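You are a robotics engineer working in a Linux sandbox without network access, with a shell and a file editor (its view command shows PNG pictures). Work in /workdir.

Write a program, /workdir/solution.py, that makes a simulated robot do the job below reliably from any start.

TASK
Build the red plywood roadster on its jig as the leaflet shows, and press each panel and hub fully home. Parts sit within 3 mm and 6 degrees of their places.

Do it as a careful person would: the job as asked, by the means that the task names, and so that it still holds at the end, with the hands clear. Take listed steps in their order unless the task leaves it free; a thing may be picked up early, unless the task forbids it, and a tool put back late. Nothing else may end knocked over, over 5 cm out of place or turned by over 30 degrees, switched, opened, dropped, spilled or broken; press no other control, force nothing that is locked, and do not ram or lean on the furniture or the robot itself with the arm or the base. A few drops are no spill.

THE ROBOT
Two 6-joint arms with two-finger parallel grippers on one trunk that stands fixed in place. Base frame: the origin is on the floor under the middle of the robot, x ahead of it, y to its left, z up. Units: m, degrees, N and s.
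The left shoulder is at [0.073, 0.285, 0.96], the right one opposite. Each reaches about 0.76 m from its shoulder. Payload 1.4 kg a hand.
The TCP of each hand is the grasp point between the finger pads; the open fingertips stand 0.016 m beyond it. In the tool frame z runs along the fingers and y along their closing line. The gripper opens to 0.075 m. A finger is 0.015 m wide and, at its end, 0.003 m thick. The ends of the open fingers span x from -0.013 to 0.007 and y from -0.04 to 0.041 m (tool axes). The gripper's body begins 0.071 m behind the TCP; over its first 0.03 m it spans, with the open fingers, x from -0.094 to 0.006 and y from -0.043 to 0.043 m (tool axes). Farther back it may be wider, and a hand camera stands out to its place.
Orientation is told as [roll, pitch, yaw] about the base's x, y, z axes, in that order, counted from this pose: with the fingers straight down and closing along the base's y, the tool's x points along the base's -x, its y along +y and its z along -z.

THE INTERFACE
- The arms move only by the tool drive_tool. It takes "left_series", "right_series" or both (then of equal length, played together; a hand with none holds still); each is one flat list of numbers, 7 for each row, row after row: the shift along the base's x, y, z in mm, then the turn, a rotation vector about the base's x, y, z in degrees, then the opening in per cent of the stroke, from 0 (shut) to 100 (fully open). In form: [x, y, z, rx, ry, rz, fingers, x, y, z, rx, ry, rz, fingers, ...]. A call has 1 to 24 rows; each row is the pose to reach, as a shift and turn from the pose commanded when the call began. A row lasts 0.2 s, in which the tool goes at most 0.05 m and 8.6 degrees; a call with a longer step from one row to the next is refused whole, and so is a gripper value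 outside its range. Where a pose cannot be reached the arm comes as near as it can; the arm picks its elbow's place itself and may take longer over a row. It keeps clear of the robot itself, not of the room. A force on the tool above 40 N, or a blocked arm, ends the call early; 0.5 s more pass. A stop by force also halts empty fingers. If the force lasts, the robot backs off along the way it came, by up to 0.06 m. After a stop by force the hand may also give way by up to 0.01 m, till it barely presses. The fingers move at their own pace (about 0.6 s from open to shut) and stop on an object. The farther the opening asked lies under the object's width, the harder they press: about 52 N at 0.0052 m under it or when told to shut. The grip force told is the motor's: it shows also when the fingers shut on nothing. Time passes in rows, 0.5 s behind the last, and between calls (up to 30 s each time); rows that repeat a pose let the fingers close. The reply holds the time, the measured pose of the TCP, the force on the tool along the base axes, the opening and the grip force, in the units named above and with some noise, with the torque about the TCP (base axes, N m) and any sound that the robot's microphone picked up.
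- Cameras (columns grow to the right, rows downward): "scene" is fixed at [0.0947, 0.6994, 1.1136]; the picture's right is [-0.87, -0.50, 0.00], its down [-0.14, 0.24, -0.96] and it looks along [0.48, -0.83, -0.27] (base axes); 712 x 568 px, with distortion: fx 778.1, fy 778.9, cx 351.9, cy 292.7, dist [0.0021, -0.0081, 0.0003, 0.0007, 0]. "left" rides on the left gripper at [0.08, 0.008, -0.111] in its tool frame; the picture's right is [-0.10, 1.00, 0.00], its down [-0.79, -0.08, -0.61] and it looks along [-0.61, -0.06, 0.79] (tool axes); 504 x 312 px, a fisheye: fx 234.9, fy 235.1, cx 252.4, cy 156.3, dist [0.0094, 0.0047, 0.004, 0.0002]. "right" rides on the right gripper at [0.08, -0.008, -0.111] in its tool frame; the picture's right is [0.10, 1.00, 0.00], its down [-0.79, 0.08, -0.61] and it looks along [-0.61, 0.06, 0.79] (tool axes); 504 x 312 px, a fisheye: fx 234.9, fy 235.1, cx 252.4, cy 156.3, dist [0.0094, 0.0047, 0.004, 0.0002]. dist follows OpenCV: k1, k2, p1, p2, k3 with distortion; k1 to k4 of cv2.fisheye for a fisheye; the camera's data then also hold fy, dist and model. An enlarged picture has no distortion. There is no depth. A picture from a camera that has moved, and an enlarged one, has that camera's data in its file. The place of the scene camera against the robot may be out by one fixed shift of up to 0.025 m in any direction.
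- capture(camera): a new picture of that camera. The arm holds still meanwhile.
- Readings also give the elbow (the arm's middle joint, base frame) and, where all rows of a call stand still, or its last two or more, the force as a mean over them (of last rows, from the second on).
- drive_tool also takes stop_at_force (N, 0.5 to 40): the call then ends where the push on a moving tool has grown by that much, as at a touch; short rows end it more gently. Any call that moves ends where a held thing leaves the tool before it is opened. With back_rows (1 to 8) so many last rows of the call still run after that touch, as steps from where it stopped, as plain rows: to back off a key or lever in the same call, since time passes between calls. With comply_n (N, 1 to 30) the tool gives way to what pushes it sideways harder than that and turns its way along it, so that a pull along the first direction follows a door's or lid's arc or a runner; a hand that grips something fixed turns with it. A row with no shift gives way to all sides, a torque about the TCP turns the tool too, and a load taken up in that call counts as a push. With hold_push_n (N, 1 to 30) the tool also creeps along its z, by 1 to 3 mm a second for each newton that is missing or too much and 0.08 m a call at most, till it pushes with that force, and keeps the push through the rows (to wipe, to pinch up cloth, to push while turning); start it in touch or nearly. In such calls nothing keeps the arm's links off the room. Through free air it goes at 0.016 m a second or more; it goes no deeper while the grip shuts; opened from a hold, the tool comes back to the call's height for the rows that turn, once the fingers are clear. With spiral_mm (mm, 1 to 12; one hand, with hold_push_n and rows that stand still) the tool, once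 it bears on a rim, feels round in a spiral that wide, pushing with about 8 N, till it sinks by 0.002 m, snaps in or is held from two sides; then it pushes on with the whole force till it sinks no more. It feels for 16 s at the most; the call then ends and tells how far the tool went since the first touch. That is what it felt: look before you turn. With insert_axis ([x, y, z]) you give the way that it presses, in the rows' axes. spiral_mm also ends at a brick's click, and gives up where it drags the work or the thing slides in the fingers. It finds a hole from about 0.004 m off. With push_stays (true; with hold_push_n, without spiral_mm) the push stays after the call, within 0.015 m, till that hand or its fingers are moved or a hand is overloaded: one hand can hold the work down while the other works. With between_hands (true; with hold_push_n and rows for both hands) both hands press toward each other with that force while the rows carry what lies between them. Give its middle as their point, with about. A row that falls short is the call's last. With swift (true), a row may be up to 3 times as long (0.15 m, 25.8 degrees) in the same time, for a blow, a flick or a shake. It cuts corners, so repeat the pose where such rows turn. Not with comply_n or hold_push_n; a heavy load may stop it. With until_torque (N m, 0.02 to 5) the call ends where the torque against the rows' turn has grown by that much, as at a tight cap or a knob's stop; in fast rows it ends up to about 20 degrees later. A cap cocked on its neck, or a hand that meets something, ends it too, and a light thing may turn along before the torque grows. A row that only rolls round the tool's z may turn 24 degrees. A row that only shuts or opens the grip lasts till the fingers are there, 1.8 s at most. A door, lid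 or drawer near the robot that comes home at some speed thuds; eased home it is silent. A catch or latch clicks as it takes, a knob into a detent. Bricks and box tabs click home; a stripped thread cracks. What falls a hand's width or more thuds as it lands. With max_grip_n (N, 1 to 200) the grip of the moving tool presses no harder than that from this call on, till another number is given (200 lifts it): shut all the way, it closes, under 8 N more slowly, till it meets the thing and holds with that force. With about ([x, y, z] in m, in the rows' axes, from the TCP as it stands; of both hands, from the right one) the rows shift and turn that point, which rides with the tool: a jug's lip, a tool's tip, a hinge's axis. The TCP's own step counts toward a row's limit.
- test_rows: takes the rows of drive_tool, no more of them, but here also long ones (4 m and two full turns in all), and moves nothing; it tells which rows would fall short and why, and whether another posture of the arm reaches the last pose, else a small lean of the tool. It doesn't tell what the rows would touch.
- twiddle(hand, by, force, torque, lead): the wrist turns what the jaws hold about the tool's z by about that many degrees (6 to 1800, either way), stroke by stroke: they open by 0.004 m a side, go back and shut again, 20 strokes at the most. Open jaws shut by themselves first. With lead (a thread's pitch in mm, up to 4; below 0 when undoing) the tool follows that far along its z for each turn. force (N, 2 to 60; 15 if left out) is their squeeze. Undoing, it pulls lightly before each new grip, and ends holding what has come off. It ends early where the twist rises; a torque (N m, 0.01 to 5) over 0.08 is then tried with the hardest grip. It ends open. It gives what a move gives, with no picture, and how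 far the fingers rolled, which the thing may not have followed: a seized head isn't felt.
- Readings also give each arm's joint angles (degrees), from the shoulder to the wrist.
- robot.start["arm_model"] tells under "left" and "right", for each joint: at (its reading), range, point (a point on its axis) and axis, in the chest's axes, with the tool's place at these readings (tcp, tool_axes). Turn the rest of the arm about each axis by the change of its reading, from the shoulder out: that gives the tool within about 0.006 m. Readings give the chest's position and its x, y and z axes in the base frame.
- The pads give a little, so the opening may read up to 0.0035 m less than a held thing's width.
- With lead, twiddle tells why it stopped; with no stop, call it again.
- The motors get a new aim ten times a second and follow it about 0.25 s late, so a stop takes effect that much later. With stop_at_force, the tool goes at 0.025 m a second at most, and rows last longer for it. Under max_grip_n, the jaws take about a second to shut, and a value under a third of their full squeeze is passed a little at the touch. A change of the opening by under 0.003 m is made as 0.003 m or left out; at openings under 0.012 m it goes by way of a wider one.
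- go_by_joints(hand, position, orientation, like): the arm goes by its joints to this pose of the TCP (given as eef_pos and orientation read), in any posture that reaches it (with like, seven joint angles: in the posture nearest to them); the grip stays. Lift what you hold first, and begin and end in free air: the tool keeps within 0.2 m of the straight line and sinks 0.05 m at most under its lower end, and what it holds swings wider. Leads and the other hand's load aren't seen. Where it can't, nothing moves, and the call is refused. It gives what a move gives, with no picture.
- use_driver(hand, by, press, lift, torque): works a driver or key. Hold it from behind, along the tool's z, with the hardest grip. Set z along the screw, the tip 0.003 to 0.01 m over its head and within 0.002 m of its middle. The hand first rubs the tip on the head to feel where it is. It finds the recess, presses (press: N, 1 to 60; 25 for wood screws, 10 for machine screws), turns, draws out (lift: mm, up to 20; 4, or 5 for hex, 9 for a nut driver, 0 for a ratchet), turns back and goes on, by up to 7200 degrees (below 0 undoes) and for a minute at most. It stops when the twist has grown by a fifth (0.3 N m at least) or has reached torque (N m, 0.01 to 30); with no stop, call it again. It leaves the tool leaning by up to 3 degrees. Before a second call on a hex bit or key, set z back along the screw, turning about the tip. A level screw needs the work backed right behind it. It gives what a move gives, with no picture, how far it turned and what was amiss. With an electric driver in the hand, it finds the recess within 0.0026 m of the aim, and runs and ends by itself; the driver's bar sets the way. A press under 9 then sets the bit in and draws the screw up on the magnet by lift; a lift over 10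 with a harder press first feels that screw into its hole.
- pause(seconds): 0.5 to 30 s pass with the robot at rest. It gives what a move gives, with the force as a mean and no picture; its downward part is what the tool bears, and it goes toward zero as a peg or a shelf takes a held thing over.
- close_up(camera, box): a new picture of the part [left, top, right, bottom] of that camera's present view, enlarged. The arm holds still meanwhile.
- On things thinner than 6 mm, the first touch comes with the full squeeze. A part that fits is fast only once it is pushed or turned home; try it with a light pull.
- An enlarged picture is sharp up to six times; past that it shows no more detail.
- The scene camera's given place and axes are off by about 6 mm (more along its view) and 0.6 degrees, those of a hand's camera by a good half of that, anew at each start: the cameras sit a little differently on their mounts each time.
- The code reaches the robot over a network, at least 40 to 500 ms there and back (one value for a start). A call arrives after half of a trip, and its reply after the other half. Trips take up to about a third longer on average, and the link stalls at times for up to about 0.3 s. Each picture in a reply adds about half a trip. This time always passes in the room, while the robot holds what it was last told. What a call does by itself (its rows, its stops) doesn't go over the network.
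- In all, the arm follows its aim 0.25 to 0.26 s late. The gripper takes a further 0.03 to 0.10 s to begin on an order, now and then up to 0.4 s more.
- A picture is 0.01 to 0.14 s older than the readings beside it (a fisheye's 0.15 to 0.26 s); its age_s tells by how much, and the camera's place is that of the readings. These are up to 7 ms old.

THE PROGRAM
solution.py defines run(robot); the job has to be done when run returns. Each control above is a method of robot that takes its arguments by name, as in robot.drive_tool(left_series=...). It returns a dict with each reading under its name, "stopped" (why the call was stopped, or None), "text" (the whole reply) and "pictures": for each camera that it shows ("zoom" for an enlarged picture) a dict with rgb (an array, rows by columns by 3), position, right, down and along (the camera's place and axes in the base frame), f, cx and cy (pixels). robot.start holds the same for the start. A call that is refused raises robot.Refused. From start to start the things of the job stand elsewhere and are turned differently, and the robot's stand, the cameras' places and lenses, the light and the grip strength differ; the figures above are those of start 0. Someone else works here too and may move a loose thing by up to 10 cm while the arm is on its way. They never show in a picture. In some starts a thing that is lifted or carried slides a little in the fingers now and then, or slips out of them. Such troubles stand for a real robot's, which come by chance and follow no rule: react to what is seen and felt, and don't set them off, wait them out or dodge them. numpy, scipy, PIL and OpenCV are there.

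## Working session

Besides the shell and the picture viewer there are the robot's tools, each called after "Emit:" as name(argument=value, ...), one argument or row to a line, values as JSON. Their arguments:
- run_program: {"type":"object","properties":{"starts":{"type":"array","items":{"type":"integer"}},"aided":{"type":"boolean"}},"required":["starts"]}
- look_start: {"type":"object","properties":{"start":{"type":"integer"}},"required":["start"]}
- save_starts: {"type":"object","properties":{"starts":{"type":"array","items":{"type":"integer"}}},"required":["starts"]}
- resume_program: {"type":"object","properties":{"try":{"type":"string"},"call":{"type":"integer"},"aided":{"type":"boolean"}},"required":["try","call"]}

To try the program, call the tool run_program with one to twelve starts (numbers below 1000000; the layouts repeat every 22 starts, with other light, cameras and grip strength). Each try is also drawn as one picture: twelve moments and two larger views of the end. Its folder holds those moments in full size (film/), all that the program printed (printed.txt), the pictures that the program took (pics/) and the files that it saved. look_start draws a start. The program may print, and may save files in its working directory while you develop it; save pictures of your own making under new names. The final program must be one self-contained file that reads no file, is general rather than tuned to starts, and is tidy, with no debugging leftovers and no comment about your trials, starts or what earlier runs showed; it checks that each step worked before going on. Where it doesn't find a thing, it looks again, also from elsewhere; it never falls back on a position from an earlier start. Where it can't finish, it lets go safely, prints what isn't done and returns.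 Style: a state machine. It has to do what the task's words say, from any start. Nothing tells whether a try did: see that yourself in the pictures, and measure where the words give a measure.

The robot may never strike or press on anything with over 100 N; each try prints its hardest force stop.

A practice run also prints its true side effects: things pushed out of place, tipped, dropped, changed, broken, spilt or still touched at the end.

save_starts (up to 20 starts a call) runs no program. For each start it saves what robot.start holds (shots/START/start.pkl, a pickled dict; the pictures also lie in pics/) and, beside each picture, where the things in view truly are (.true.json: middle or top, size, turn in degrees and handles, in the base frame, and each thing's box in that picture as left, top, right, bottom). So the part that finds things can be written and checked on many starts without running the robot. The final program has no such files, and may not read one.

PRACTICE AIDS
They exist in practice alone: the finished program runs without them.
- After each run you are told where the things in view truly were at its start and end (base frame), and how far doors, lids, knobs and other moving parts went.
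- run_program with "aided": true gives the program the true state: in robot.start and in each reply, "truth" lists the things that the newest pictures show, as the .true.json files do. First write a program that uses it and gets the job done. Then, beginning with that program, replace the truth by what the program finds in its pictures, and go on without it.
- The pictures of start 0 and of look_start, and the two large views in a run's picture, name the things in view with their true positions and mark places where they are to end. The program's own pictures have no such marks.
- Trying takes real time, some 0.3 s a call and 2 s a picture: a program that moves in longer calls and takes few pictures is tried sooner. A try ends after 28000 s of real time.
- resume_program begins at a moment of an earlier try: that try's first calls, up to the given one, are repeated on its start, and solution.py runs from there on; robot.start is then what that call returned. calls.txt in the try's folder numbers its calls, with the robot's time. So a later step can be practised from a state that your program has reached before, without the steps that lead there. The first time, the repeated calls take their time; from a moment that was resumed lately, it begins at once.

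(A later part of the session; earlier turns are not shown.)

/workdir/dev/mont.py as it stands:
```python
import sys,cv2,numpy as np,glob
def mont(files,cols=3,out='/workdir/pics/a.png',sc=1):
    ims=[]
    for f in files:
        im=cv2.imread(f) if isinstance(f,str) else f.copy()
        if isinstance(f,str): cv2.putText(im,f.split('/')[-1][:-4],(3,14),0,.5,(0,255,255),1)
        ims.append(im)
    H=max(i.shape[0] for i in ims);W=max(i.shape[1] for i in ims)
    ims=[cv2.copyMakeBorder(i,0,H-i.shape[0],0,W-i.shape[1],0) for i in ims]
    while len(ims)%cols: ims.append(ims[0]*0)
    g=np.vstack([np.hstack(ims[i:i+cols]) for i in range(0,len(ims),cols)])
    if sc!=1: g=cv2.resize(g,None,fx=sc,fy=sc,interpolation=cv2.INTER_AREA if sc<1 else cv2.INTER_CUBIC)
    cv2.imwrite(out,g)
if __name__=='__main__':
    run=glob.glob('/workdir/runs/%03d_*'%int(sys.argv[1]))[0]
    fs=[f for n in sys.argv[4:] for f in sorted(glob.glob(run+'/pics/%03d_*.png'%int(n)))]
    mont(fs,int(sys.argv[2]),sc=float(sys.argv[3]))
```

```bash
cd /workdir; cat src/80_cell* src/55_kin*
```

```text
# -------------------------------------------------------------------------------------------------------------- cell

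OUTLOOKS = [(390, 340, 1000, 0), (420, 340, 1010, 22), (400, 200, 990, 20), (430, 430, 970, 12), (480, 260, 960, 35)]
SURE_FIT, ROOM = 0.46, 30.0


def widened(points, margin):
    return np.vstack([points + sign * margin * axis for sign in (-1, 1) for axis in (X, Y, Z)])


def verdict(fits):
    """The mean quality of some matches, each counted by its support."""
    weights = np.array([min(fit.support, 300) for fit in fits])
    return weights @ [fit.quality for fit in fits] / (weights.sum() + 2)


class Cell:
    """The robot in its workplace: free travel, and looking at things."""

    def __init__(self, robot):
        self.world = World()
        self.rig = Rig(robot, self.world)
        self.found, self.contents, self.calibrated = {}, dict(POCKETS), []

    def obstacles(self, *exempt):
        """Everything but the arms, what they hold, and some more bodies."""
        riding = [body for arm in self.rig.arms for body in arm.solids]
        return [body for body in self.world.scene if body not in riding and body not in exempt]

    def travel(self, arm, goal):
        """Takes an arm through free air to some joints, by a bow that keeps it clear, and slowly where it is narrow."""
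        if slack(goal) < -3:
            raise Trouble(f"the {arm.name} arm cannot reach that far")
        obstacles = self.obstacles() + self.rig.other(arm).solids
        shares = (1 - np.cos(np.linspace(0, np.pi, int(np.abs(goal - arm.joints).max() / 2.2) + 9)))[:, None] / 2
        homeward = REST - (arm.joints + goal) / 2
        bows = [-lift * np.eye(6)[1] for lift in (0, 4, 8, 14, 22)] + [share * homeward for share in (0.4, 0.7, 1)]
        bows += [np.nan_to_num(arm.joints_for(arm.tool_at(end) @ shift(0, 0, -back)) - end)
                 for end in (goal, arm.joints) for back in (40, 90)]

        def gap(joints):
            return clearance(arm.phantom(joints, arm.width, arm.load), obstacles, ROOM)

        first, last, best = gap(arm.joints), gap(goal), (np.inf,)
        for number in range(80):
            bow = bows[number] if number < len(bows) else best[1] + RANDOM.normal(0, (8, 8, 12, 15, 15, 20))
            ahead = np.clip((shares - 0.12) / 0.76, 0, 1) if bow.any() else shares
            path = arm.joints + ahead * (goal - arm.joints) + bow * np.minimum(1, 4 * np.minimum(shares, 1 - shares))
            lengths = norm(np.diff([arm.tool_at(joints)[:3, 3] for joints in path], axis=0))
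            run = np.r_[0, np.cumsum(lengths)]
            wanted = np.minimum(first + 0.3 * run, last + 0.3 * (run[-1] - run)).clip(0, ROOM) - 3
            lack, gaps = 100.0 * (slack(path).min() < min(slack(goal), slack(arm.joints), 1) - 1), []
            for joints, want in zip(path, wanted):
                if lack < best[0]:
                    gaps.append(gap(joints))
                    lack = max(lack, (want - gaps[-1]) * (1 + 3 * (gaps[-1] < 3)))
            if lack < min(best[0], 25) and not arm.can_aim(arm.leaning(path[1:], np.sign(np.diff(path, axis=0)))):
                lack += 25
            if lack < best[0]:
                best = lack, bow, path, lengths, np.maximum(gaps[1:], 0)
            if best[0] <= 0.1 * max(number - len(bows), 0):
                break
        lack, _, path, lengths, gaps = best
        if lack > 15 and min(np.abs(end - REST).max() for end in (arm.joints, goal)) > 4:
            self.rest(arm)
            return self.travel(arm, goal)
        if lack >= 25:
            raise Trouble(f"the {arm.name} arm finds no free way")
        note("  travel", arm.name, round(lack, 1), gaps.min().round(1))
        rows = np.r_[0, np.cumsum(np.maximum(lengths / (8 + 1.2 * gaps), np.abs(np.diff(path, axis=0)).max(1) / 5))]
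        moments = np.linspace(0, rows[-1], int(rows[-1]) + 3)[1:]
        arm.glide(np.transpose([np.interp(moments, rows, joint) for joint in path.T]))

    def rest(self, arm):
        if np.abs(arm.joints - REST).max() > 4:
            self.travel(arm, REST)

    def recognise(self, views, anchor, bodies=None, least=0.33):
        """Matches a body to views, and takes a good result over; the less expected, the better it has to be."""
        fit = self.world.match(views, anchor, bodies)
        fit.good = fit.quality >= least + 0.012 * min(fit.surprise, 30) and fit.support >= 12
        fit.quality -= 0.012 * np.clip(fit.surprise - 10, 0, 20)
        if fit.good:
            self.world.accept(fit)
        return fit

    def group(self, body):
        return [body] + [member for member in self.world.carried(body) if member.shape is not None]

    def follow(self, views, body):
        """Matches a body with what it carries to some views; where they speak against it, once more on the guess that
        it has moved. Tells whether it was seen."""
        before = self.world.state()
        fits = [self.recognise([view], body, self.group(body)) for view in views]
        if verdict(fits) < 0.42 and max(fit.support for fit in fits) >= 25:
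            after = self.world.state()
            self.world.restore(before)
            if body.carrier is None:
                self.world.blur(body, (8, 8, 0), (0, 0, 5))
            elif body.carrier.name == "tool":
                self.world.shake(body, body.carrier.pose @ shift(PINCH), (3, 0.1, 3), (1.5, 9, 1.5))
            else:
                self.world.blur(body, 2, 3)
            order = np.argsort([-fit.support for fit in fits])
            anew = [self.recognise([views[k]], body, self.group(body), SURE_FIT) for k in order]
            if verdict(anew) > max(0.55, verdict(fits) + 0.15):
                return True
            self.world.restore(after)
        return verdict(fits) > 0.3 and any(fit.good for fit in fits)

    def find_spin(self, hub, views):
        """Sees how a hub's hole is turned, which its rim does not tell, and takes that over if it is clearly new."""
        pose, scores = hub.pose, {}
        for angle in range(-90, 90, 5):
            hub.pose = pose @ turn(angle * Y)
            totals = np.array([0.0, 5.0])
            for outline in (Outline(view, self.world.scene, [hub], fine=True) for view in views):
                weights = outline.weights * (norm(outline.points - hub.middle) < 9)
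                if weights.any():
                    totals += weights @ outline.search(4).matches(2.0), weights.sum()
            scores[angle] = totals[0] / totals[1]
        best, hub.pose = max(scores, key=scores.get), pose
        note("  spin", best, scores[best], scores[0])
        if scores[best] > max(0.5, scores[0] + 0.3):
            hub.pose = pose @ turn(best * Y)
            self.world.blur(hub, 0.3, (1, 6, 1))
            self.follow(views, hub)

    def calibrate(self, arm):
        """Finds how the camera sits on its mount, from the fingers that it sees."""
        for opening, depth in ((STROKE, -30), (34, -12)):
            arm.grip(opening)
            corners = [(7, side * (opening / 2 + 8), z) for side in (-1, 1) for z in (FINGERTIP + 3, depth)]
            self.recognise([arm.view(apply(arm.tool.pose, corners))], arm.jaws, arm.hand.fingers, 0.28)
        self.calibrated.append(arm)

    def suppose(self, kind, pose):
        body = self.world.add(Body(kind, SHAPES[kind], pose), (12, 12, 0.5), (0.1, 0.1, 4))
        for name, local in self.contents[kind]:
            self.world.add(Body(name, SHAPES[name], local, body), *(STANDING if "rack" in kind else LYING))
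        return body

    def mislay(self, holder):
        """Forgets where a rack or stand is, but not what is in it."""
        self.contents[holder.name] = [(part.name, part.usual) for part in self.world.carried(holder)]
        self.world.remove(self.found.pop(holder.name))

    def compare(self, view, kind, pose):
        """The better match to a view of a thing at a pose or turned half round, and the pose that this gives."""
        trials = []
        for half_turn in (0, 180):
            body = self.suppose(kind, pose @ turn(half_turn * Z))
            fit = self.world.match([view], body, self.group(body))
            trials.append((fit, view.camera.pose @ fit.seen))
            self.world.remove(body)
        fit, seen = max(trials, key=lambda trial: trial[0].quality * min(trial[0].support, 30))
        return fit, shift(*seen[:2, 3], TABLE_HEIGHT) @ turn(heading(seen[:, 0]) * Z)

    def discover(self, arm, view, kind):
        """Looks for a thing on the table in a wide view, and makes sure of it in an enlarged one."""
        look = LOOKS[kind]
        support = look.support * (len(self.contents[kind]) + 1) / (len(POCKETS[kind]) + 1)
        for spot in places(colour_map(view, self.world.scene, look.height), look.size, look.inside, look.outside, 3):
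            fit, pose = self.compare(view, kind, spot)
            if fit.quality > 0.5 and fit.support > 0.7 * support:
                corners = [(u, v, 20) for u, v in np.array(rectangle(-0.6, 0.6, -0.6, 0.6)) * look.size]
                fit, pose = self.compare(arm.view(apply(pose, corners)), kind, pose)
                note("  discover", kind, round(fit.quality, 2), round(fit.support), pose[:2, 3])
                if fit.quality > look.quality and fit.support > 1.3 * support:
                    fit.anchor = self.found[kind] = self.suppose(kind, pose)
                    self.world.accept(fit)
                    return

    def look_out(self, arm, outlook):
        """Takes a wide view of the table from an outlook, and brings what is known up to date with it."""
        x, y, z, tilt = outlook
        self.travel(arm, backward(arm.side, shift(x, y * arm.side, z) @ turn(-tilt * Y) @ DOWN))
        arm.grip(12)
        view = arm.view()
        for body in self.found.values():
            self.recognise([view], body, self.group(body), SURE_FIT)
        return view

    def missing(self):
        return [kind for kind in LOOKS if kind not in self.found and self.contents[kind]]

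    def look_round(self):
        """Finds the jig, the racks and the stands that are missing, from as many outlooks as it takes."""
        for outlook, arm in itertools.product(OUTLOOKS, self.rig.arms[::-1]):
            if self.missing() or arm not in self.calibrated:
                view = self.look_out(arm, outlook)
                for kind in self.missing():
                    if kind == "jig" or "jig" in self.found:
                        self.discover(arm, view, kind)
                if arm not in self.calibrated:
                    self.calibrate(arm)
        for arm in self.rig.arms:
            self.rest(arm)
        for body in self.found.values():
            points = np.vstack([member.probes for member in self.group(body)])
            self.recognise([self.rig.overseer.view(widened(points, 12))], body, self.group(body), SURE_FIT)

    def close_views(self, points):
        """Enlarged views of some points, from all the cameras that have them in sight."""
        eyes = sorted(self.rig.arms, key=lambda arm: norm(arm.tool.pose[:3, 3] - points.mean(0))) + [self.rig.overseer]
        return [eye.view(points) for eye in eyes if eye.lens.shows(eye.lens.project(points.mean(0)), 15)]

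    def confirm(self, part, poses, views):
        """Tries poses of a part against some views, and keeps the best if it fits."""
        before = self.world.state()
        trials = [(0.5, before)]
        for pose in poses:
            self.world.put(part, part.carrier, pose, 3, 7)
            fits = [self.recognise([view], part, least=0.38) for view in views]
            if any(fit.good for fit in fits):
                fits = [self.recognise([view], part, least=0.38) for view in views]
            support = sum(fit.support for fit in fits)
            trials.append((verdict(fits) * support / (support + 20), self.world.state()))
            note("  confirm", trials[-1][0], round(support), part.middle, part.pose[2, :3])
            self.world.restore(before)
        best = max(trials, key=lambda trial: trial[0])[1]
        self.world.restore(best)
        return best is not before

    def seek(self, part, last):
        """Looks all over the table for a part that has got lost at some pose, from as many outlooks as it takes."""
        near, radius = apply(last, part.shape.middle), part.shape.radius
        for outlook, far in zip(OUTLOOKS, itertools.count(max(650, self.found["jig"].pose[0, 3] + 170), 40)):
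            views = [self.look_out(arm, outlook) for arm in self.rig.arms] + [self.rig.overseer.view()]
            clues, relief = [Clues(view, self.world.scene, far) for view in views], Relief(self.obstacles())
            for _ in range(4):
                for rough in stray_poses(clues, relief, part.shape, near, 250)[:1]:
                    spot = apply(rough, part.shape.middle)
                    views = self.close_views(widened(spot[None], radius + 25))
                    closer = [Clues(view, self.world.scene, far) for view in views]
                    poses = stray_poses(closer, relief, part.shape, spot, radius + 15) if views else []
                    note("  spot", spot, len(poses))
                    poses = distinct(part.shape, poses, 2 if radius < 20 else 6)
                    if self.confirm(part, [trial for pose in poses for trial in readings(part, pose, last)], views):
                        self.lay(part, relief.laid(part))
                        return True
                    for clue in clues:
                        clue.dismiss(spot, min(radius + 6, 40))
        return False

    def lay(self, part, flat):
        """Takes a part to lie flat if it is seen nearly so."""
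        off = difference(flat @ shift(part.shape.middle), part.pose @ shift(part.shape.middle))
        note("  lay", off)
        if norm(off[:3]) < 3 and norm(off[3:]) < 3 + 60 / part.shape.radius:
            self.world.put(part, self.world.table, flat)
            self.world.shake(part, shift(part.middle), (3, 3, 0.2), (0.3, 0.3, 4))
# -------------------------------------------------------------------------------------------------------- kinematics

SIDES = {"left": 1, "right": -1}
LOWEST, HIGHEST = np.array([-148, -88, 2, -88, 2, -118.0]), np.array([173, 118, 175, 88, 178, 118.0])
SHOULDER, UPPER_ARM, FOREARM, WRIST, TOOL = np.array([60, 300, 960.0]), 264, (245, 0, 60), 74, (166.3, 0, -44)
STRAIGHT = np.degrees(np.arctan2(FOREARM[2], FOREARM[0]))
FLANGE = frame(-Z, Y, TOOL)
DOWN, REST = frame(-X, Y), np.array([0, -10, 72, 68, 90, 0.0])


def links(side, joints):
    """The poses of an arm's six joints, and of its TCP."""
    swing = shift(SHOULDER * (1, side, 1)) @ turn(-side * joints[0] * Z)
    shoulder = swing @ shift(20, 0, 0) @ turn(joints[1] * Y)
    elbow = shoulder @ shift(0, 0, UPPER_ARM) @ turn((joints[2] - 90) * Y)
    pitch = elbow @ shift(FOREARM) @ turn(joints[3] * Y)
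    yaw = pitch @ shift(WRIST, 0, 0) @ turn(side * (joints[4] - 90) * Z)
    roll = yaw @ turn(-side * joints[5] * X)
    return np.array([swing, shoulder, elbow, pitch, yaw, roll, roll @ FLANGE])


def forward(side, joints):
    return links(side, joints)[-1]


def jacobian(side, joints, point):
    """The shift of a point that rides with the tool, and its turn, for one degree of each joint."""
    poses = links(side, joints)[:6]
    axes = poses[np.arange(6), :3, [2, 1, 1, 1, 2, 0]] * np.array([-side, 1, 1, 1, side, -side])[:, None]
    return np.c_[np.radians(np.cross(axes, point - poses[:, :3, 3])), axes].T


def backward(side, poses):
    """The joints for one pose or many, NaN where the arm is too short."""
    across, along, position = poses[..., :3, 0], poses[..., :3, 2], poses[..., :3, 3]
    x, y, z = np.moveaxis(position - TOOL[0] * along + TOOL[2] * across - SHOULDER * (1, side, 1), -1, 0)
    swing = np.arctan2(y, x)
    out = np.stack([np.cos(swing), np.sin(swing), 0 * swing], -1)
    aside = np.cross(Z, out)
    yaw = np.arcsin(np.clip(np.sum(along * aside, -1), -1, 1))
    pitch = (np.arctan2(-along[..., 2], np.sum(along * out, -1)) + np.pi / 2) % (2 * np.pi) - np.pi / 2
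    radius, height = np.hypot(x, y) - 20 - WRIST * np.cos(pitch), z + WRIST * np.sin(pitch)
    length = norm(FOREARM)
    cosine = (radius ** 2 + height ** 2 - UPPER_ARM ** 2 - length ** 2) / (2 * UPPER_ARM * length)
    bend = np.arccos(np.where(np.abs(cosine) < 1, cosine, np.nan))
    lean = np.arctan2(radius, height) - np.arctan2(length * np.sin(bend), UPPER_ARM + length * cosine)
    up = out * np.sin(pitch)[..., None] + Z * np.cos(pitch)[..., None]
    roll = np.arctan2(np.sum(poses[..., :3, 1] * up, -1), -np.sum(across * up, -1))
    joints = np.stack([-side * swing, lean, bend, pitch - lean - bend, side * yaw, -side * roll], -1)
    return np.degrees(joints) + (0, 0, STRAIGHT, 90 - STRAIGHT, 90, 0)


def slack(joints):
    """How many degrees the joints are from a limit, a stretched elbow or a folded wrist."""
    margins = np.minimum(joints - LOWEST, HIGHEST - joints) - (0, 0, STRAIGHT + 4, 0, 10, 0)
    return np.nan_to_num(margins.min(-1), nan=-99)


class Linkage(Body):
    """The end of an arm on its stand. Its errors are the offsets of the six joints from their readings."""

    def __init__(self, side, stand, joints, reading):
        super().__init__("linkage", None, carrier=stand)
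        self.side, self.offsets = side, np.zeros(6)
        self.read(joints, reading)

    def at(self, joints):
        return forward(self.side, joints + self.offsets)

    def read(self, joints, reading):
        self.joints, self.reading = joints, reading
        self.local = self.at(joints) @ inverse(forward(self.side, joints)) @ reading

    def effect(self, pivot):
        stand = self.carrier.pose
        rates = jacobian(self.side, self.joints + self.offsets, apply(inverse(stand), pivot))
        return np.kron(np.eye(2), stand[:3, :3]) @ rates

    def correct(self, error):
        self.offsets = self.offsets + error
        self.read(self.joints, self.reading)
```

```bash
cd /workdir; ls runs | tail -15; cat dev/lg.sh; cat dev/sum.sh; grep -n "front left hub\|front left wheel\|Setback" runs/046_start148/log.txt | head -40
```

```text
045_start137
045_start140
045_start142
046_start143
046_start144
046_start145
046_start146
046_start147
046_start148
046_start149
046_start150
046_start151
046_start152
046_start153
047_start153
#!/bin/bash
# lg.sh run from to [extra grep -v pattern]
awk -F'[][ ]' -v a=$2 -v b=$3 '$2>=a && $2<=b' /workdir/runs/$1/log.txt | grep -v "s0 m0\|test_rows\|travel [a-z]* 0.00${4:+\|$4}" | sed 's/^\[\([0-9]*\) [0-9]*s\] */\1 /; s/  */ /g; s/\[ /[/g' | cut -c1-${W:-130}
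#!/bin/bash
# compact summary of runs: pushes per part, troubles
for r in "$@"; do echo "## $r"; python3 - $r <<'P'
import sys,re
out='';
for l in open(sys.argv[1]+'/log.txt'):
    if not l.strip(): continue
    n=l.split()[0][1:];b=l.split('] ',1)[-1].strip()
    if b.startswith('== push '): w=b.split();out+=' %s%s'%(w[2],'*' if w[3]=='True' else '') if w[3]=='True' else '.'
    elif re.match(r"== [a-z ]+ [\d.]+ \[",b) and 'hub' not in b.split()[2:3] and not b.startswith(('== hold','== press')): out+='\n%5s %s %s'%(n,re.match(r"== ([a-z ]+) [\d.]+",b).group(0)[3:],''.join(x[0] for x in re.findall(r"'(\w+)'",b)))
    elif b.startswith('swept'): out+='~'
    elif b.startswith('chamfer'): out+='^'
    elif b.startswith('spun'): v=re.findall(r'\[(.*?)\]',b);out+=' spun%.0f%+.0f'%(float(v[0].split()[4]),float(v[1].split()[4]))
    elif b.startswith('== again'): out+=' [again '+b.split()[2][0]+']'
    elif b.startswith('== final'): m=re.search(r'(True|False) (True|False) (.*)',b); out+=' =>'+('' if m.group(1)=='True' else 'UNSEEN')+re.sub(r'\s+',' ',m.group(3))
    elif b.startswith('TROUBLE') or 'Error' in b or 'Trouble:' in b: out+='\n      !! %s %s\n'%(n,b[:130])
    elif b.startswith('!!') and 'thud' in b: out+=' THUD@'+n
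print(out.strip('\n'))
P
done
1058:[862 1302s] == front left wheel 3.80 ['right', 'right']
1059:[862 1302s] STATE pick front left wheel t=1316
1074:[877 1318s] STATE carry front left wheel t=1346
1079:[879 1320s] STATE offer front left wheel t=1346
1102:[899 1349s] STATE insert front left wheel t=1377
1113:[906 1362s] STATE let_go front left wheel t=1386
1118:[912 1372s] STATE check front left wheel t=1398
1125:[915 1375s] == final front left wheel True False [-0.4  0.1 -0.6  0.5 -0.7 -0.8]
1126:[915 1375s] STATE choose front left wheel t=1398
1423:[1168 1730s] == front left hub 9.30 ['right', 'right']
1424:[1168 1730s] STATE spin front left hub t=1806
1447:[1189 1755s] STATE choose front left hub t=1846
1448:[1189 1755s] == front left hub 6.90 ['right', 'right']
1449:[1189 1755s] STATE pick front left hub t=1846
1466:[1208 1774s] STATE carry front left hub t=1883
1472:[1210 1776s] STATE offer front left hub t=1883
1498:[1236 1810s] STATE insert front left hub t=1919
1503:[1239 1815s] TROUBLE Setback in insert: the front left hub is out of sight
1504:[1239 1815s] STATE recover front left hub t=1923
1509:[1243 1824s] STATE carry front left hub t=1931
1514:[1245 1831s] TROUBLE Setback in carry: the hub cannot be brought to its place as it is held
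1515:[1245 1831s] STATE recover front left hub t=1931
1517:[1247 1836s] STATE carry front left hub t=1940
1522:[1249 1840s] TROUBLE Setback in carry: the hub cannot be brought to its place as it is held
1523:[1249 1840s] STATE recover front left hub t=1940
1524:[1249 1840s] TROUBLE Setback in recover: there is no room to put the hub down
1525:[1249 1840s] STATE recover front left hub t=1940
1526:[1249 1840s] STATE carry front left hub t=1940
1531:[1251 1845s] TROUBLE Setback in carry: the hub cannot be brought to its place as it is held
1532:[1251 1845s] STATE recover front left hub t=1940
1533:[1251 1845s] STATE carry front left hub t=1940
1538:[1253 1849s] TROUBLE Setback in carry: the hub cannot be brought to its place as it is held
1539:[1253 1849s] STATE recover front left hub t=1940
1540:[1253 1850s] TROUBLE Setback in recover: there is no room to put the hub down
1541:[1253 1850s] STATE recover front left hub t=1940
1542:[1253 1850s] STATE carry front left hub t=1940
1547:[1255 1854s] TROUBLE Setback in carry: the hub cannot be brought to its place as it is held
1548:[1255 1854s] STATE give_up front left hub t=1940
1549:[1255 1854s] TROUBLE Setback in give_up: there is no room to put the hub down
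1550:[1255 1854s] STATE finish front left hub t=1940
```

```bash
cd /workdir; cat src/20_solids.py src/30_models.py
```

```text
# ------------------------------------------------------------------------------------------------------------ solids

(NOTHING, TABLE, PALE, BURNT, BEECH, RED, BLACK, WHITE, YELLOW, ORANGE, LEATHER, METAL, HAND) = range(13)
COLOURS = np.array([(0, 0, 0), (62, 155, 160), (228, 208, 160), (112, 72, 42), (172, 128, 80), (178, 52, 42),
                    (66, 58, 58), (232, 230, 220), (235, 195, 55), (225, 130, 45), (112, 66, 54), (190, 190, 190),
                    (66, 66, 66)], float)


def arc(u, v, radius, start, end, count):
    angles = np.radians(np.linspace(start, end, count))
    return list(zip(u + radius * np.cos(angles), v + radius * np.sin(angles)))


def circle(u, v, radius, count=24):
    return arc(u, v, radius, 0, 360, count + 1)[:-1]


def rectangle(u0, u1, v0, v1):
    return [(u0, v0), (u1, v0), (u1, v1), (u0, v1)]


def mirrored(half):
    """An outline from its right half, given from the bottom up."""
    return list(half) + [(-u, v) for u, v in half[::-1] if u]


def wound(points, sense):
    ring = np.array(points, float)
    after = np.roll(ring, -1, axis=0)
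    area = np.sum(ring[:, 0] * after[:, 1] - ring[:, 1] * after[:, 0])
    return ring if area * sense > 0 else ring[::-1]


class Slab:
    """A flat cut-out: an outline with holes in the u-v plane of its frame, and prints on both faces."""

    def __init__(self, outline, holes=(), prints=(), thickness=6.0, face=PALE, rim=BURNT, pose=None, sharp=True):
        self.pose = np.eye(4) if pose is None else pose
        self.half, self.face, self.rim, self.sharp = thickness / 2, face, rim, sharp
        self.rings = [wound(outline, 1)] + [wound(hole, -1) for hole in holes]
        self.prints = [(wound(ring, 1), colour) for ring, colour in prints]
        self.starts = np.vstack(self.rings)
        self.runs = np.vstack([np.roll(ring, -1, axis=0) - ring for ring in self.rings])
        self.normals = unit(self.runs[:, ::-1] * (1, -1))
        self.low = np.r_[self.starts.min(0), -self.half]
        self.high = np.r_[self.starts.max(0), self.half]
        self.scale = min(20.0, 1000 / np.sqrt(np.prod((self.high - self.low)[:2])))
        self.map = self.painted()

    def painted(self):
        width, height = ((self.high - self.low)[:2] * self.scale).astype(int) + 2
        picture = np.zeros((height, width), np.uint8)
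        layers = [(self.rings[0], self.face)] + self.prints + [(ring, NOTHING) for ring in self.rings[1:]]
        for ring, colour in layers:
            corners = np.round((ring - self.low[:2]) * self.scale * 16).astype(np.int32)
            cv2.fillPoly(picture, [corners], int(colour), shift=4)
        return picture

    def colour_at(self, points):
        cells = np.round((points - self.low[:2]) * self.scale).astype(int)
        inside = (cells >= 0).all(1) & (cells < self.map.shape[::-1]).all(1)
        colours = np.zeros(len(points), np.uint8)
        colours[inside] = self.map[cells[inside, 1], cells[inside, 0]]
        return colours

    def hit(self, origin, rays, limit):
        """Which rays meet the slab nearer than their limit, with depth, colour and normal there."""
        rays = np.where(np.abs(rays) < 1e-9, 1e-9, rays)
        first, second = (self.low - origin) / rays, (self.high - origin) / rays
        enter, leave = np.minimum(first, second).max(1), np.maximum(first, second).min(1)
        chosen = np.flatnonzero((enter <= leave) & (leave > 0) & (enter < limit))
        rays = rays[chosen]
        depth, colour, normal = np.full(len(chosen), np.inf), np.zeros(len(chosen), np.uint8), np.zeros_like(rays)
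        if len(chosen) and abs(origin[2]) > self.half:
            reach = (np.sign(origin[2]) * self.half - origin[2]) / rays[:, 2]
            colour = self.colour_at(origin[:2] + reach[:, None] * rays[:, :2])
            depth[colour > 0] = reach[colour > 0]
            normal[:, 2] = np.sign(origin[2])
        rest = np.flatnonzero(colour == 0)
        facing = np.flatnonzero(np.sum((origin[:2] - self.starts) * self.normals, 1) > 0)
        if len(rest) and len(facing):
            to, run, ray = self.starts[facing] - origin[:2], self.runs[facing], rays[rest, None]
            cross = ray[..., 0] * run[:, 1] - ray[..., 1] * run[:, 0] + 1e-12
            reach = (to[:, 0] * run[:, 1] - to[:, 1] * run[:, 0]) / cross
            along = (to[:, 0] * ray[..., 1] - to[:, 1] * ray[..., 0]) / cross
            missed = (along < 0) | (along > 1) | (reach <= 0) | (np.abs(origin[2] + reach * ray[..., 2]) > self.half)
            reach[missed] = np.inf
            depth[rest], colour[rest] = reach.min(1), self.rim
            normal[rest] = np.c_[self.normals[facing[reach.argmin(1)]], np.zeros(len(rest))]
        nearer = depth < limit[chosen]
        return chosen[nearer], depth[nearer], colour[nearer], normal[nearer]

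    def lines(self):
        """The edges that can show in a picture, as pairs of points in the frame of the body."""
        pairs = []
        for ring in self.rings + [ring for ring, _ in self.prints]:
            for w in (-self.half, self.half):
                corners = np.c_[ring, np.full(len(ring), w)]
                pairs += zip(corners, np.roll(corners, -1, axis=0))
        for ring in self.rings:
            runs = unit(np.roll(ring, -1, axis=0) - ring)
            for corner in ring[np.sum(runs * np.roll(runs, 1, axis=0), 1) < 0.87]:
                pairs.append((np.r_[corner, -self.half], np.r_[corner, self.half]))
        return apply(self.pose, pairs)

    def distance(self, points, within):
        """How far the nearest of some points, in the frame of the body, lies outside the slab, up to a limit."""
        points = apply(inverse(self.pose), points)
        points = points[np.maximum(self.low - points, points - self.high).max(1) < max(within, 0)]
        if not len(points):
            return within
        to = points[:, None, :2] - self.starts
        share = np.clip(np.sum(to * self.runs, 2) / np.sum(self.runs ** 2, 1), 0, 1)
        across = norm(to - share[..., None] * self.runs).min(1)
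        across[self.colour_at(points[:, :2]) > 0] *= -1
        above = np.abs(points[:, 2]) - self.half
        outside = np.hypot(np.maximum(across, 0), np.maximum(above, 0))
        return min(within, (outside + np.minimum(np.maximum(across, above), 0)).min())


class Taper:
    """A solid between two level rectangles, each given as x0, x1, y0, y1, z."""

    def __init__(self, first, second, colour, sharp=False):
        self.pose, self.face, self.sharp = np.eye(4), colour, sharp
        self.corners = np.array([[(u, v, level[4]) for u, v in rectangle(*level[:4])] for level in (first, second)])
        lower, upper = self.corners
        faces = [lower, upper] + [np.array([lower[k - 1], lower[k], upper[k], upper[k - 1]]) for k in range(4)]
        normals = unit(np.array([np.cross(face[2] - face[0], face[3] - face[1]) for face in faces], float))
        middles = np.mean(faces, 1)
        self.normals = normals * np.sign(np.sum(normals * (middles - middles.mean(0)), 1))[:, None]
        self.heights = np.sum(self.normals * middles, 1)

    def hit(self, origin, rays, limit):
        rate = rays @ self.normals.T + 1e-12
        reach = (self.heights - self.normals @ origin) / rate
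        enter = np.where(rate < 0, reach, -np.inf)
        depth = enter.max(1)
        chosen = np.flatnonzero((depth <= np.where(rate > 0, reach, np.inf).min(1)) & (depth > 0) & (depth < limit))
        return chosen, depth[chosen], self.face, self.normals[enter[chosen].argmax(1)]

    def lines(self):
        lower, upper = self.corners
        return np.array([(ring[k - 1], ring[k]) for ring in (lower, upper) for k in range(4)] + list(zip(lower, upper)))

    def distance(self, points, within):
        return min(within, (points @ self.normals.T - self.heights).max(1).min())


def block(x0, x1, y0, y1, z0, z1, colour):
    return Taper((x0, x1, y0, y1, z0), (x0, x1, y0, y1, z1), colour)


class Shape:
    """Slabs joined rigidly, with points along their edges."""

    def __init__(self, *slabs):
        self.slabs = slabs
        points, tangents, sharp, probes = [], [], [], []
        for slab in slabs:
            for start, end in slab.lines():
                probes.append(np.linspace(start, end, 2 + int(norm(end - start) / 4)))
                count = max(1, int(norm(end - start) / (1.0 if slab.sharp else 3.0)))
                points.append(start + (np.arange(count)[:, None] + 0.5) / count * (end - start))
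                tangents += [unit(end - start)] * count
                sharp += [slab.sharp] * count
        order = np.random.default_rng(0).permutation(len(sharp))
        self.points, self.tangents = np.vstack(points)[order], np.array(tangents)[order]
        self.sharp, probes = np.array(sharp)[order], np.vstack(probes)
        self.probes = probes[np.unique(probes // 2, axis=0, return_index=True)[1]]
        self.middle = (self.points.min(0) + self.points.max(0)) / 2
        self.radius, self.extent = norm(self.points - self.middle).max() + 1, self.points.max(0) - self.middle


class Body:
    """A shape at a pose, which is counted from its carrier if it has one."""

    def __init__(self, name, shape, local=None, carrier=None):
        self.name, self.shape, self.carrier = name, shape, carrier
        self.local = self.usual = np.eye(4) if local is None else local

    @property
    def pose(self):
        return self.local if self.carrier is None else self.carrier.pose @ self.local

    @pose.setter
    def pose(self, pose):
        self.local = pose if self.carrier is None else inverse(self.carrier.pose) @ pose

    @property
    def middle(self):
        return apply(self.pose, self.shape.middle)

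    def attach(self, carrier):
        pose = self.pose
        self.carrier = carrier
        self.pose = pose

    def effect(self, pivot):
        """How an error along and about the body's own axes moves it, as a motion about the pivot."""
        axes, lever = self.pose[:3, :3], pivot - self.pose[:3, 3]
        return np.block([[axes, np.radians(np.cross(axes.T, lever).T)], [0 * axes, axes]])

    def correct(self, error):
        self.local = self.local @ shift(error[:3]) @ turn(error[3:])

    @property
    def probes(self):
        return apply(self.pose, self.shape.probes)

    def distance(self, points, within):
        """How far the nearest of the points lies outside the body, up to a limit."""
        local = apply(inverse(self.pose), points)
        local = local[(np.abs(local - self.shape.middle) < self.shape.extent + within).all(1)]
        return min(slab.distance(local, within) for slab in self.shape.slabs) if len(local) else within


def clearance(bodies, others, within=10.0):
    """The least gap between two groups of bodies, up to a limit."""
    for other in others:
        near = [body for body in bodies
                if norm(body.middle - other.middle) < body.shape.radius + other.shape.radius + within]
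        if near and within > 0:
            within = other.distance(np.vstack([body.probes for body in near]), within)
            within = min(body.distance(other.probes, within) for body in near) if other.name != "table" else within
    return within


def cast(bodies, origin, rays):
    """Depth, material, normal and body number of the first thing on each ray."""
    depth, colour = np.full(len(rays), np.inf), np.zeros(len(rays), np.uint8)
    normal, owner = np.zeros_like(rays), np.full(len(rays), -1)
    for number, body in enumerate(bodies):
        to = body.middle - origin
        near = np.flatnonzero(norm(np.cross(rays, to)) < body.shape.radius)
        for slab in body.shape.slabs if len(near) else ():
            pose = body.pose @ slab.pose
            hit, reach, material, facing = slab.hit(apply(inverse(pose), origin), rays[near] @ pose[:3, :3],
                                                    depth[near])
            hit = near[hit]
            depth[hit], colour[hit], normal[hit], owner[hit] = reach, material, facing @ pose[:3, :3].T, number
    return depth, colour, normal, owner


def shaded(colour, normal):
    return COLOURS[colour] * (0.66 + 0.34 * normal[:, 2:])


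# ------------------------------------------------------------------------------------------- the kit and the workplace
# The car's frame has x from nose to tail and its origin in the middle of the floor's top face. A part's own frame is
# parallel to it when the part is in place.

TABLE_HEIGHT, FLOOR_HEIGHT, POCKET_HEIGHT, STAND_HEIGHT = 740.0, 26.0, 7.0, 14.0
ACROSS, ALONG = frame(Y, Z), frame(X, Z)
AXLES, TRACK, AXLE_HEIGHT, STUB_END = (-70, 70), 33, 8, 59.5
RADIATOR_X, FRONT_WALL_X, WINDSCREEN_X, REAR_WALL_X, TAILBOARD_X = STATIONS = (-103, -36, -14, 46, 103)


def slot(u, edge, bottom, edge_beyond=None):
    """The corners of a chamfered slot that opens at an edge, counter-clockwise round the panel."""
    sign = np.sign(edge - bottom)
    beyond = edge if edge_beyond is None else edge_beyond
    return [(u + sign * 4.8, edge), (u + sign * 3.2, edge - sign * 1.6), (u + sign * 3.2, bottom),
            (u - sign * 3.2, bottom), (u - sign * 3.2, beyond - sign * 1.6), (u - sign * 4.8, beyond)]


def lengthwise(half):
    """An outline that is symmetric about u, from (half width, u) pairs."""
    return [(u, v) for v, u in mirrored(half)]


def mortise(u, half_width):
    return rectangle(u - 3.27, u + 3.27, -half_width - 0.27, half_width + 0.27)


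def chassis_shape():
    floor = arc(109, 31, 5, 0, 90, 4) + arc(-109, 31, 5, 90, 180, 4)
    axle = mirrored([(44, 0), (44, 3), (57.9, 3), (STUB_END, 4.6), (STUB_END, 11.4), (57.9, 13), (44, 13), (44, 20)]
                    + slot(TRACK, 20, 11))
    bumper = lengthwise([(38, -114), (42.5, -113), (42.5, -118.4), (14, -125.2)])
    return Shape(Slab(floor + [(-u, -v) for u, v in floor], [mortise(x, 8) for x in STATIONS], pose=shift(0, 0, -3)),
                 *[Slab(axle, pose=shift(x, 0, 0) @ ACROSS) for x in AXLES],
                 Slab(bumper, face=BLACK, pose=shift(0, 0, -3)),
                 block(10.3, 31.6, -26.6, 26.6, 0, 12, LEATHER), block(31.6, 37.8, -26.6, 26.6, 0, 27.2, LEATHER))


def jig_shape():
    stops = [(-132.8, -125, -14, 14), (116, 124, -14, 14), (-21.8, 21.8, 36.8, 42), (-21.8, 21.8, -42, -36.8)]
    return Shape(block(-108, 108, -30, 30, 0, FLOOR_HEIGHT - 6, BEECH), block(-134, 146, -20, 20, 0, 5, BEECH),
                 *[block(*stop, 0, FLOOR_HEIGHT - 2, BEECH) for stop in stops])


def side_shape():
    door = [(15.2 + 17.2 * u, 36 - 8.3 * v) for u, v in arc(0, 0, 1, 0, 180, 9)]
    outline = ([(-113, 0)] + slot(AXLES[0], 0, 11) + slot(AXLES[1], 0, 11)
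               + [(119, 0), (125.5, 10), (126.8, 19), (123.5, 28.4), (119.8, 32.2), (112.2, 36)]
               + slot(TAILBOARD_X, 36, 22) + slot(REAR_WALL_X, 36, 22) + door + [(-4, 40)] + slot(WINDSCREEN_X, 40, 22)
               + [(-21.6, 40), (-24.6, 36)] + slot(FRONT_WALL_X, 36, 22) + slot(RADIATOR_X, 36, 22) + [(-113, 36)])
    return Shape(Slab(outline, prints=[(circle(14, 17, 7.5), WHITE)], face=RED, pose=ALONG))


FEET = [(6.4, -5), (8, -3.4), (8, 0)] + slot(TRACK, 0, 22, 8) + [(43, 8), (43, 34)]


def cross_shape(tab, holes=(), prints=(), face=PALE):
    outline = mirrored(FEET + [(40, 37), (30, 38), (27, 44), (tab, 44), (tab, 50.4), (tab - 1.6, 52)])
    return Shape(Slab(outline, holes, prints, face=face, pose=ACROSS))


def lamps(radius, colour):
    return [(circle(u, 30, radius, 16), colour) for u in (-TRACK, TRACK)]


def windscreen_shape():
    outline = mirrored(FEET + [(39, 39), (33.2, 74.5), (31, 79), (26.7, 82), (0, 84)])
    return Shape(Slab(outline, [mirrored([(28, 52), (25, 74), (0, 76)])], pose=ACROSS))


def wheel_shape():
    ring = [(circle(0, 0, 24.65, 48), WHITE), (circle(0, 0, 23.5, 48), BLACK)]
    return Shape(Slab(circle(0, 0, 28, 48), [circle(0, 0, 6.2)], ring, face=BLACK, pose=ALONG))


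SHAPES = {
    "chassis": chassis_shape(),
    "side": side_shape(),
    "wall": cross_shape(15, holes=[circle(0, 22, 8)]),
    "radiator": cross_shape(10, face=BLACK, prints=lamps(5.3, YELLOW) + [
        (rectangle(u - 0.85, u + 0.85, 6, 38), METAL) for u in range(-18, 19, 6)]),
    "tailboard": cross_shape(6, face=RED, prints=lamps(4, ORANGE) + [(rectangle(-16, 16, 14, 26), WHITE)]),
    "windscreen": windscreen_shape(),
    "engine cover": Shape(Slab(lengthwise([(22.3, -44.5), (24.3, -42.5), (28, -10.5), (28, 42.5), (26, 44.5)]),
                               [mortise(-33.5, 10), mortise(33.5, 15)], [(rectangle(-27.5, 27.5, -5, 5), WHITE)],
                               face=RED)),
    "rear deck": Shape(Slab(lengthwise([(26, -40), (28, -38), (28, 16), (18, 38), (0, 40)]),
                            [mortise(-30, 15), mortise(27, 6)],
                            [(circle(-2, 0, 17, 32), BLACK), (circle(-2, 0, 9), RED)], face=RED)),
    "wheel": wheel_shape(),
    "hub": Shape(Slab(circle(0, 0, 13, 32), [rectangle(-3.2, 3.2, -5.2, 5.2)], pose=ALONG)),
    "side rack": Shape(block(-35, 35, -130, 130, 0, 18, BEECH)),
    "panel rack": Shape(block(-52, 52, -105, 105, 0, 17.7, BEECH)),
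    "wheel rack": Shape(block(-56, 56, -110, 110, 0, 15.7, BEECH)),
    "cover stand": Shape(block(-32, 32, -19, 19, 0, STAND_HEIGHT, BEECH)),
    "deck stand": Shape(block(-32, 32, -19, 19, 0, STAND_HEIGHT, BEECH)),
    "jig": jig_shape(),
    "table": Shape(block(150, 1100, -800, 800, TABLE_HEIGHT - 30, TABLE_HEIGHT, TABLE)),
}
REVERSIBLE = {"engine cover": X, "rear deck": X, "radiator": Z, "tailboard": Z, "windscreen": Z}


def pocket(kind, x, y, z, yaw=0):
    return kind, shift(x, y, POCKET_HEIGHT + z) @ turn(yaw * Z)


POCKETS = {
    "jig": [("chassis", shift(0, 0, FLOOR_HEIGHT))],
    "cover stand": [("engine cover", shift(0, 0, STAND_HEIGHT + 3))],
    "deck stand": [("rear deck", shift(0, 0, STAND_HEIGHT + 3))],
    "side rack": [pocket("side", x, 7, 0, -90) for x in (-21, 21)],
    "panel rack": [pocket("radiator", -38, 50, 5), pocket("tailboard", -38, -50, 5), pocket("wall", 0, 50, 5),
                   pocket("wall", 0, -50, 5), pocket("windscreen", 39, 0, 5)],
    "wheel rack": [pocket("wheel", x, y, 28, 90) for x in (0, 42) for y in (-45, 45)]
                  + [pocket("hub", -42, y, 13, 90) for y in (-90, -30, 30, 90)],
}
LYING, STANDING = ((0.5, 0.5, 0.05), (0.1, 0.1, 0.5)), (0.4, 0.8)
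CAR_PLAY = ((0.6, 0.6, 0.05), (0.1, 0.1, 1.2))


def finger_shape(sign):
    levels = [(-4, 5.5, 0, 1.7, 16), (-7, 7, 0, 1.75, 14.5), (-28, 8.1, 0, 6.4, -13.9), (-37, 8.3, 0.8, 10.5, -24),
              (-57, 8.6, 1.7, 15.4, -36), (-94, 9, 3, 22.7, -54), (-94, 9, 3, 22.7, -62)]
    back = [(-11, -9, 1.9, 2.3, 10), (-48, -37, 3.5, 9, -24), (-90, -80, 4, 16, -45)]
    pieces = []
    for rectangles, sharp in ((levels, True), (back, False)):
        rectangles = [(x0, x1, sign * y0, sign * y1, z) for x0, x1, y0, y1, z in rectangles]
        pieces += [Taper(first, second, HAND, sharp) for first, second in zip(rectangles, rectangles[1:])]
    return Shape(*pieces)


SHAPES.update({
    "finger": finger_shape(1),
    "thumb": finger_shape(-1),
    "palm": Shape(block(-94, 9, -44, 44, -101, -61, HAND), block(-74, -14, -30, 30, -200, -101, HAND)),
    "upper arm": Shape(block(-34, 34, -37, 37, -35, 295, HAND)),
    "forearm": Shape(block(-40, 275, -42, 42, 15, 100, HAND)),
    "wrist": Shape(block(-35, 110, -45, 45, -40, 75, HAND)),
    "mount": Shape(block(-14, 80, -8, 8, -126, -114, HAND),
                   Slab(rectangle(-11.5, 11.5, -11.5, 11.5), thickness=23, face=HAND, rim=HAND, sharp=False,
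                        pose=shift(87, 0, -120) @ turn(-37.6 * Y))),
})
```

```bash
cd /workdir; W=170 dev/lg.sh 046_start148 1189 1256; ls runs/046_start148/v12[0-5]*
```

```text
1189 see wheel rack S q0.72 s125 m23 [0.2 -0.1 0. 0. 0. -0.1]
1189 see wheel rack Z q0.64 s41 m2 [-0.5 0.2 -0.9 -0. -0.1 0.2]
1189 see hub S q0.94 s64 m0 [0. -0.2 0.1 -0. -0.1 0.2]
1189 see hub Z q0.59 s40 m5 [0.1 -0.3 -0.7 -0. -0.6 -0.1]
1189 spin 0 0.69 0.69
1189 spun [0. 0. 0. 25. -0. 0.] [0.07 -0.2 0.18 0.03 -0.38 0.15]
1189 STATE choose front left hub t=1846
1189 == front left hub 6.90 ['right', 'right']
1189 STATE pick front left hub t=1846
1196 see wheel rack F q0.97 s203 m1 [-0.8 0.3 0.5 0.1 0.1 0.1]
1196 see wheel rack S q0.92 s125 m1 [-0. 0. 0. 0. 0. 0.]
1196 see wheel rack Z q0.91 s59 m2 [-0. 0.1 0.3 -0. 0.2 -0. ]
1196 see hub F q0.90 s20 m0 [-0. -0. -0. 0. 0. -0.]
1196 see hub S q0.93 s65 m1 [-0. 0. 0. 0.1 0.1 0. ]
1196 see hub Z q0.92 s59 m0 [0. 0. 0.1 0. 0.1 -0. ]
1196 spin 0 0.75 0.75
1198 servo r [5.1 -0.4 1.3 -0.4 -0.7 0.1] -> [-2.4 0.9 -1. -0.1 0.6 -0. ] n 1
1201 see wheel rack S q0.89 s100 m0 [0. -0. -0. 0. 0. 0.]
1201 see wheel rack Z q0.86 s57 m2 [-1. -0.5 0. 0. 0.1 -0. ]
1201 see hub S q0.90 s45 m0 [0. -0. -0. 0.1 0. 0. ]
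1201 see hub Z q0.86 s58 m0 [-0. 0. 0. 0.1 0. -0. ]
1201 spin 0 0.79 0.79
1205 servo r [2. -1.5 -0.3 -0.2 -0.5 -0. ] -> [0.8 -0.1 -0.6 0.1 -0.4 -0.1] n 4
1206 == width 24.20 26 [-0.83 0.24 0.73 -0.04 0.35 0.1 ]
1208 STATE carry front left hub t=1883
1210 see hub S q0.93 s70 m0 [0.5 -0.2 -0. -0.2 0.2 -0.1]
1210 see hub Z q0.99 s73 m2 [-0.3 0.1 0.7 0.9 -0.1 -0.1]
1210 spin 0 0.88 0.88
1210 held off plan by [0.11 0.88 0.01 0.25 0.69 0.06]
1210 ['right', 'right'] 4.33
1210 STATE offer front left hub t=1883
1218 see chassis F q0.75 s499 m1 [0.5 0.2 -0.9 0. -0.1 0. ]
1218 see chassis S q0.84 s1578 m0 [-0. -0. 0. -0. 0. 0.]
1218 see chassis Z q0.57 s318 m4 [-0.1 0.1 -0.2 -0. 0. 0.1]
1218 see hub F q0.98 s49 m0 [0.2 0. -0.3 -0.1 -0.1 0.1]
1218 see hub S q0.97 s105 m2 [-0.1 0.1 -0.4 -0. 0.3 -0.2]
1218 see hub Z q0.99 s104 m2 [-0. 0. 0.2 0. 0. 0.1]
1220 see wheel Z q0.91 s205 m13 [-0.5 10. -0.7 -0.1 2. 0. ]
1220 wheel there 0.90 205.34
1223 see chassis S q0.83 s1653 m0 [0. -0.1 0. 0. 0. 0. ]
1223 see chassis Z q0.72 s152 m1 [-0.3 -0.2 -1. 0.2 0.2 0. ]
1223 see hub Z q0.96 s21 m5 [0.2 -0.6 -0.3 0. -0. 0.1]
1228 servo r [0.5 -2.6 0.6 0.3 0.2 -0.5] -> [0.6 -0.4 -0. -0.1 0. -0.2] n 5
1230 see chassis S q0.83 s1658 m0 [-0. -0.1 0. -0. -0. -0. ]
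1230 see chassis Z q0.72 s155 m3 [-0.3 1.8 -0.6 -0.2 -0.1 0.2]
1230 see hub Z q0.99 s19 m0 [0. -0. 0. -0.1 -0. -0. ]
1234 servo r [-0.6 0.6 -0.9 -0.3 -0.1 0. ] -> [0.5 0.1 0.2 0.2 0.3 -0.1] n 4
1236 see chassis S q0.83 s1660 m0 [-0. -0.1 0. 0. 0. -0. ]
1236 see chassis Z q0.70 s151 m0 [0.1 0.1 -0.5 0. -0. 0. ]
1236 see hub Z q0.96 s21 m0 [0. -0. -0. -0.2 -0. -0.1]
1236 servo r [0.2 -0.5 -0.2 0.4 0.3 -0. ] -> [0.2 -0.5 -0.2 0.4 0.3 -0. ] n 0
1236 STATE insert front left hub t=1919
1239 see chassis S q0.83 s1661 m0 [-0. -0. 0. 0. -0. -0.]
1239 see chassis Z q0.70 s148 m4 [0.5 -1.9 -0.3 -0.1 -0.1 -0.2]
1239 TROUBLE Setback in insert: the front left hub is out of sight
1239 STATE recover front left hub t=1923
1242 see chassis S q0.83 s1655 m0 [-0. -0. 0. 0. 0. 0.]
1242 see chassis Z q0.61 s178 m12 [-1.2 3. -0.2 0.2 0.1 0.3]
1242 see hub Z q0.97 s21 m0 [0. -0.1 -0. -0.1 -0. -0. ]
1243 STATE carry front left hub t=1931
1245 see hub S q0.84 s107 m19 [-0.1 -1.4 -0.9 0.4 6.6 -0.1]
1245 see hub Z q0.98 s108 m8 [0.4 1.6 0.1 0.1 0.6 0.2]
1245 spin 0 0.90 0.90
1245 held off plan by [2.43 -0.05 0.48 -0.03 7.44 0.03]
1245 TROUBLE Setback in carry: the hub cannot be brought to its place as it is held
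1245 STATE recover front left hub t=1931
1247 STATE carry front left hub t=1940
1249 see hub Z q0.65 s32 m0 [0.2 0. -0. 0.4 0.1 0.5]
1249 spin 0 0.45 0.45
1249 held off plan by [2.67 0.06 0.58 -0.1 8.07 0.09]
1249 TROUBLE Setback in carry: the hub cannot be brought to its place as it is held
1249 STATE recover front left hub t=1940
1249 TROUBLE Setback in recover: there is no room to put the hub down
1249 STATE recover front left hub t=1940
1249 STATE carry front left hub t=1940
1251 see hub Z q0.66 s32 m0 [0.1 0. -0. 0.1 0. 0.2]
1251 spin 0 0.45 0.45
1251 held off plan by [2.75 0.08 0.59 -0.13 8.32 0.08]
1251 TROUBLE Setback in carry: the hub cannot be brought to its place as it is held
1251 STATE recover front left hub t=1940
1251 STATE carry front left hub t=1940
1253 see hub Z q0.66 s32 m0 [0. -0. -0. 0.1 0. 0. ]
1253 spin 0 0.44 0.44
1253 held off plan by [2.78 0.09 0.59 -0.12 8.39 0.11]
1253 TROUBLE Setback in carry: the hub cannot be brought to its place as it is held
1253 STATE recover front left hub t=1940
1253 TROUBLE Setback in recover: there is no room to put the hub down
1253 STATE recover front left hub t=1940
1253 STATE carry front left hub t=1940
1255 see hub Z q0.66 s32 m0 [0. 0. -0. 0. 0. 0.1]
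1255 spin 0 0.45 0.45
1255 held off plan by [2.8 0.1 0.6 -0.14 8.44 0.1 ]
1255 TROUBLE Setback in carry: the hub cannot be brought to its place as it is held
1255 STATE give_up front left hub t=1940
1255 TROUBLE Setback in give_up: there is no room to put the hub down
1255 STATE finish front left hub t=1940
1255 STATE report front left hub t=1940
1255 END
runs/046_start148/v1200.jpg
runs/046_start148/v1201.jpg
runs/046_start148/v1209.jpg
runs/046_start148/v1210.jpg
runs/046_start148/v1216.jpg
runs/046_start148/v1217.jpg
runs/046_start148/v1218.jpg
runs/046_start148/v1219.jpg
runs/046_start148/v1220.jpg
runs/046_start148/v1222.jpg
runs/046_start148/v1223.jpg
runs/046_start148/v1229.jpg
runs/046_start148/v1230.jpg
runs/046_start148/v1235.jpg
runs/046_start148/v1236.jpg
runs/046_start148/v1238.jpg
runs/046_start148/v1239.jpg
runs/046_start148/v1241.jpg
runs/046_start148/v1242.jpg
runs/046_start148/v1244.jpg
runs/046_start148/v1245.jpg
runs/046_start148/v1248.jpg
runs/046_start148/v1249.jpg
runs/046_start148/v1250.jpg
runs/046_start148/v1251.jpg
runs/046_start148/v1252.jpg
runs/046_start148/v1253.jpg
runs/046_start148/v1254.jpg
runs/046_start148/v1255.jpg
```

```bash
cd /workdir/dev; cat mv.py | head -30; python3 mv.py 046_start148 3 1 1216 1219 1220 1236 1239 1242
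```

```text
# mv.py run cols scale n n n ... : montage of overlays
import sys,glob,os
from mont import mont
r=glob.glob('/workdir/runs/%s'%sys.argv[1])[0]
mont([f for f in [r+'/v%04d.jpg'%int(n) for n in sys.argv[4:]] if os.path.exists(f)],int(sys.argv[2]),'/tmp/m.png',float(sys.argv[3]))
```

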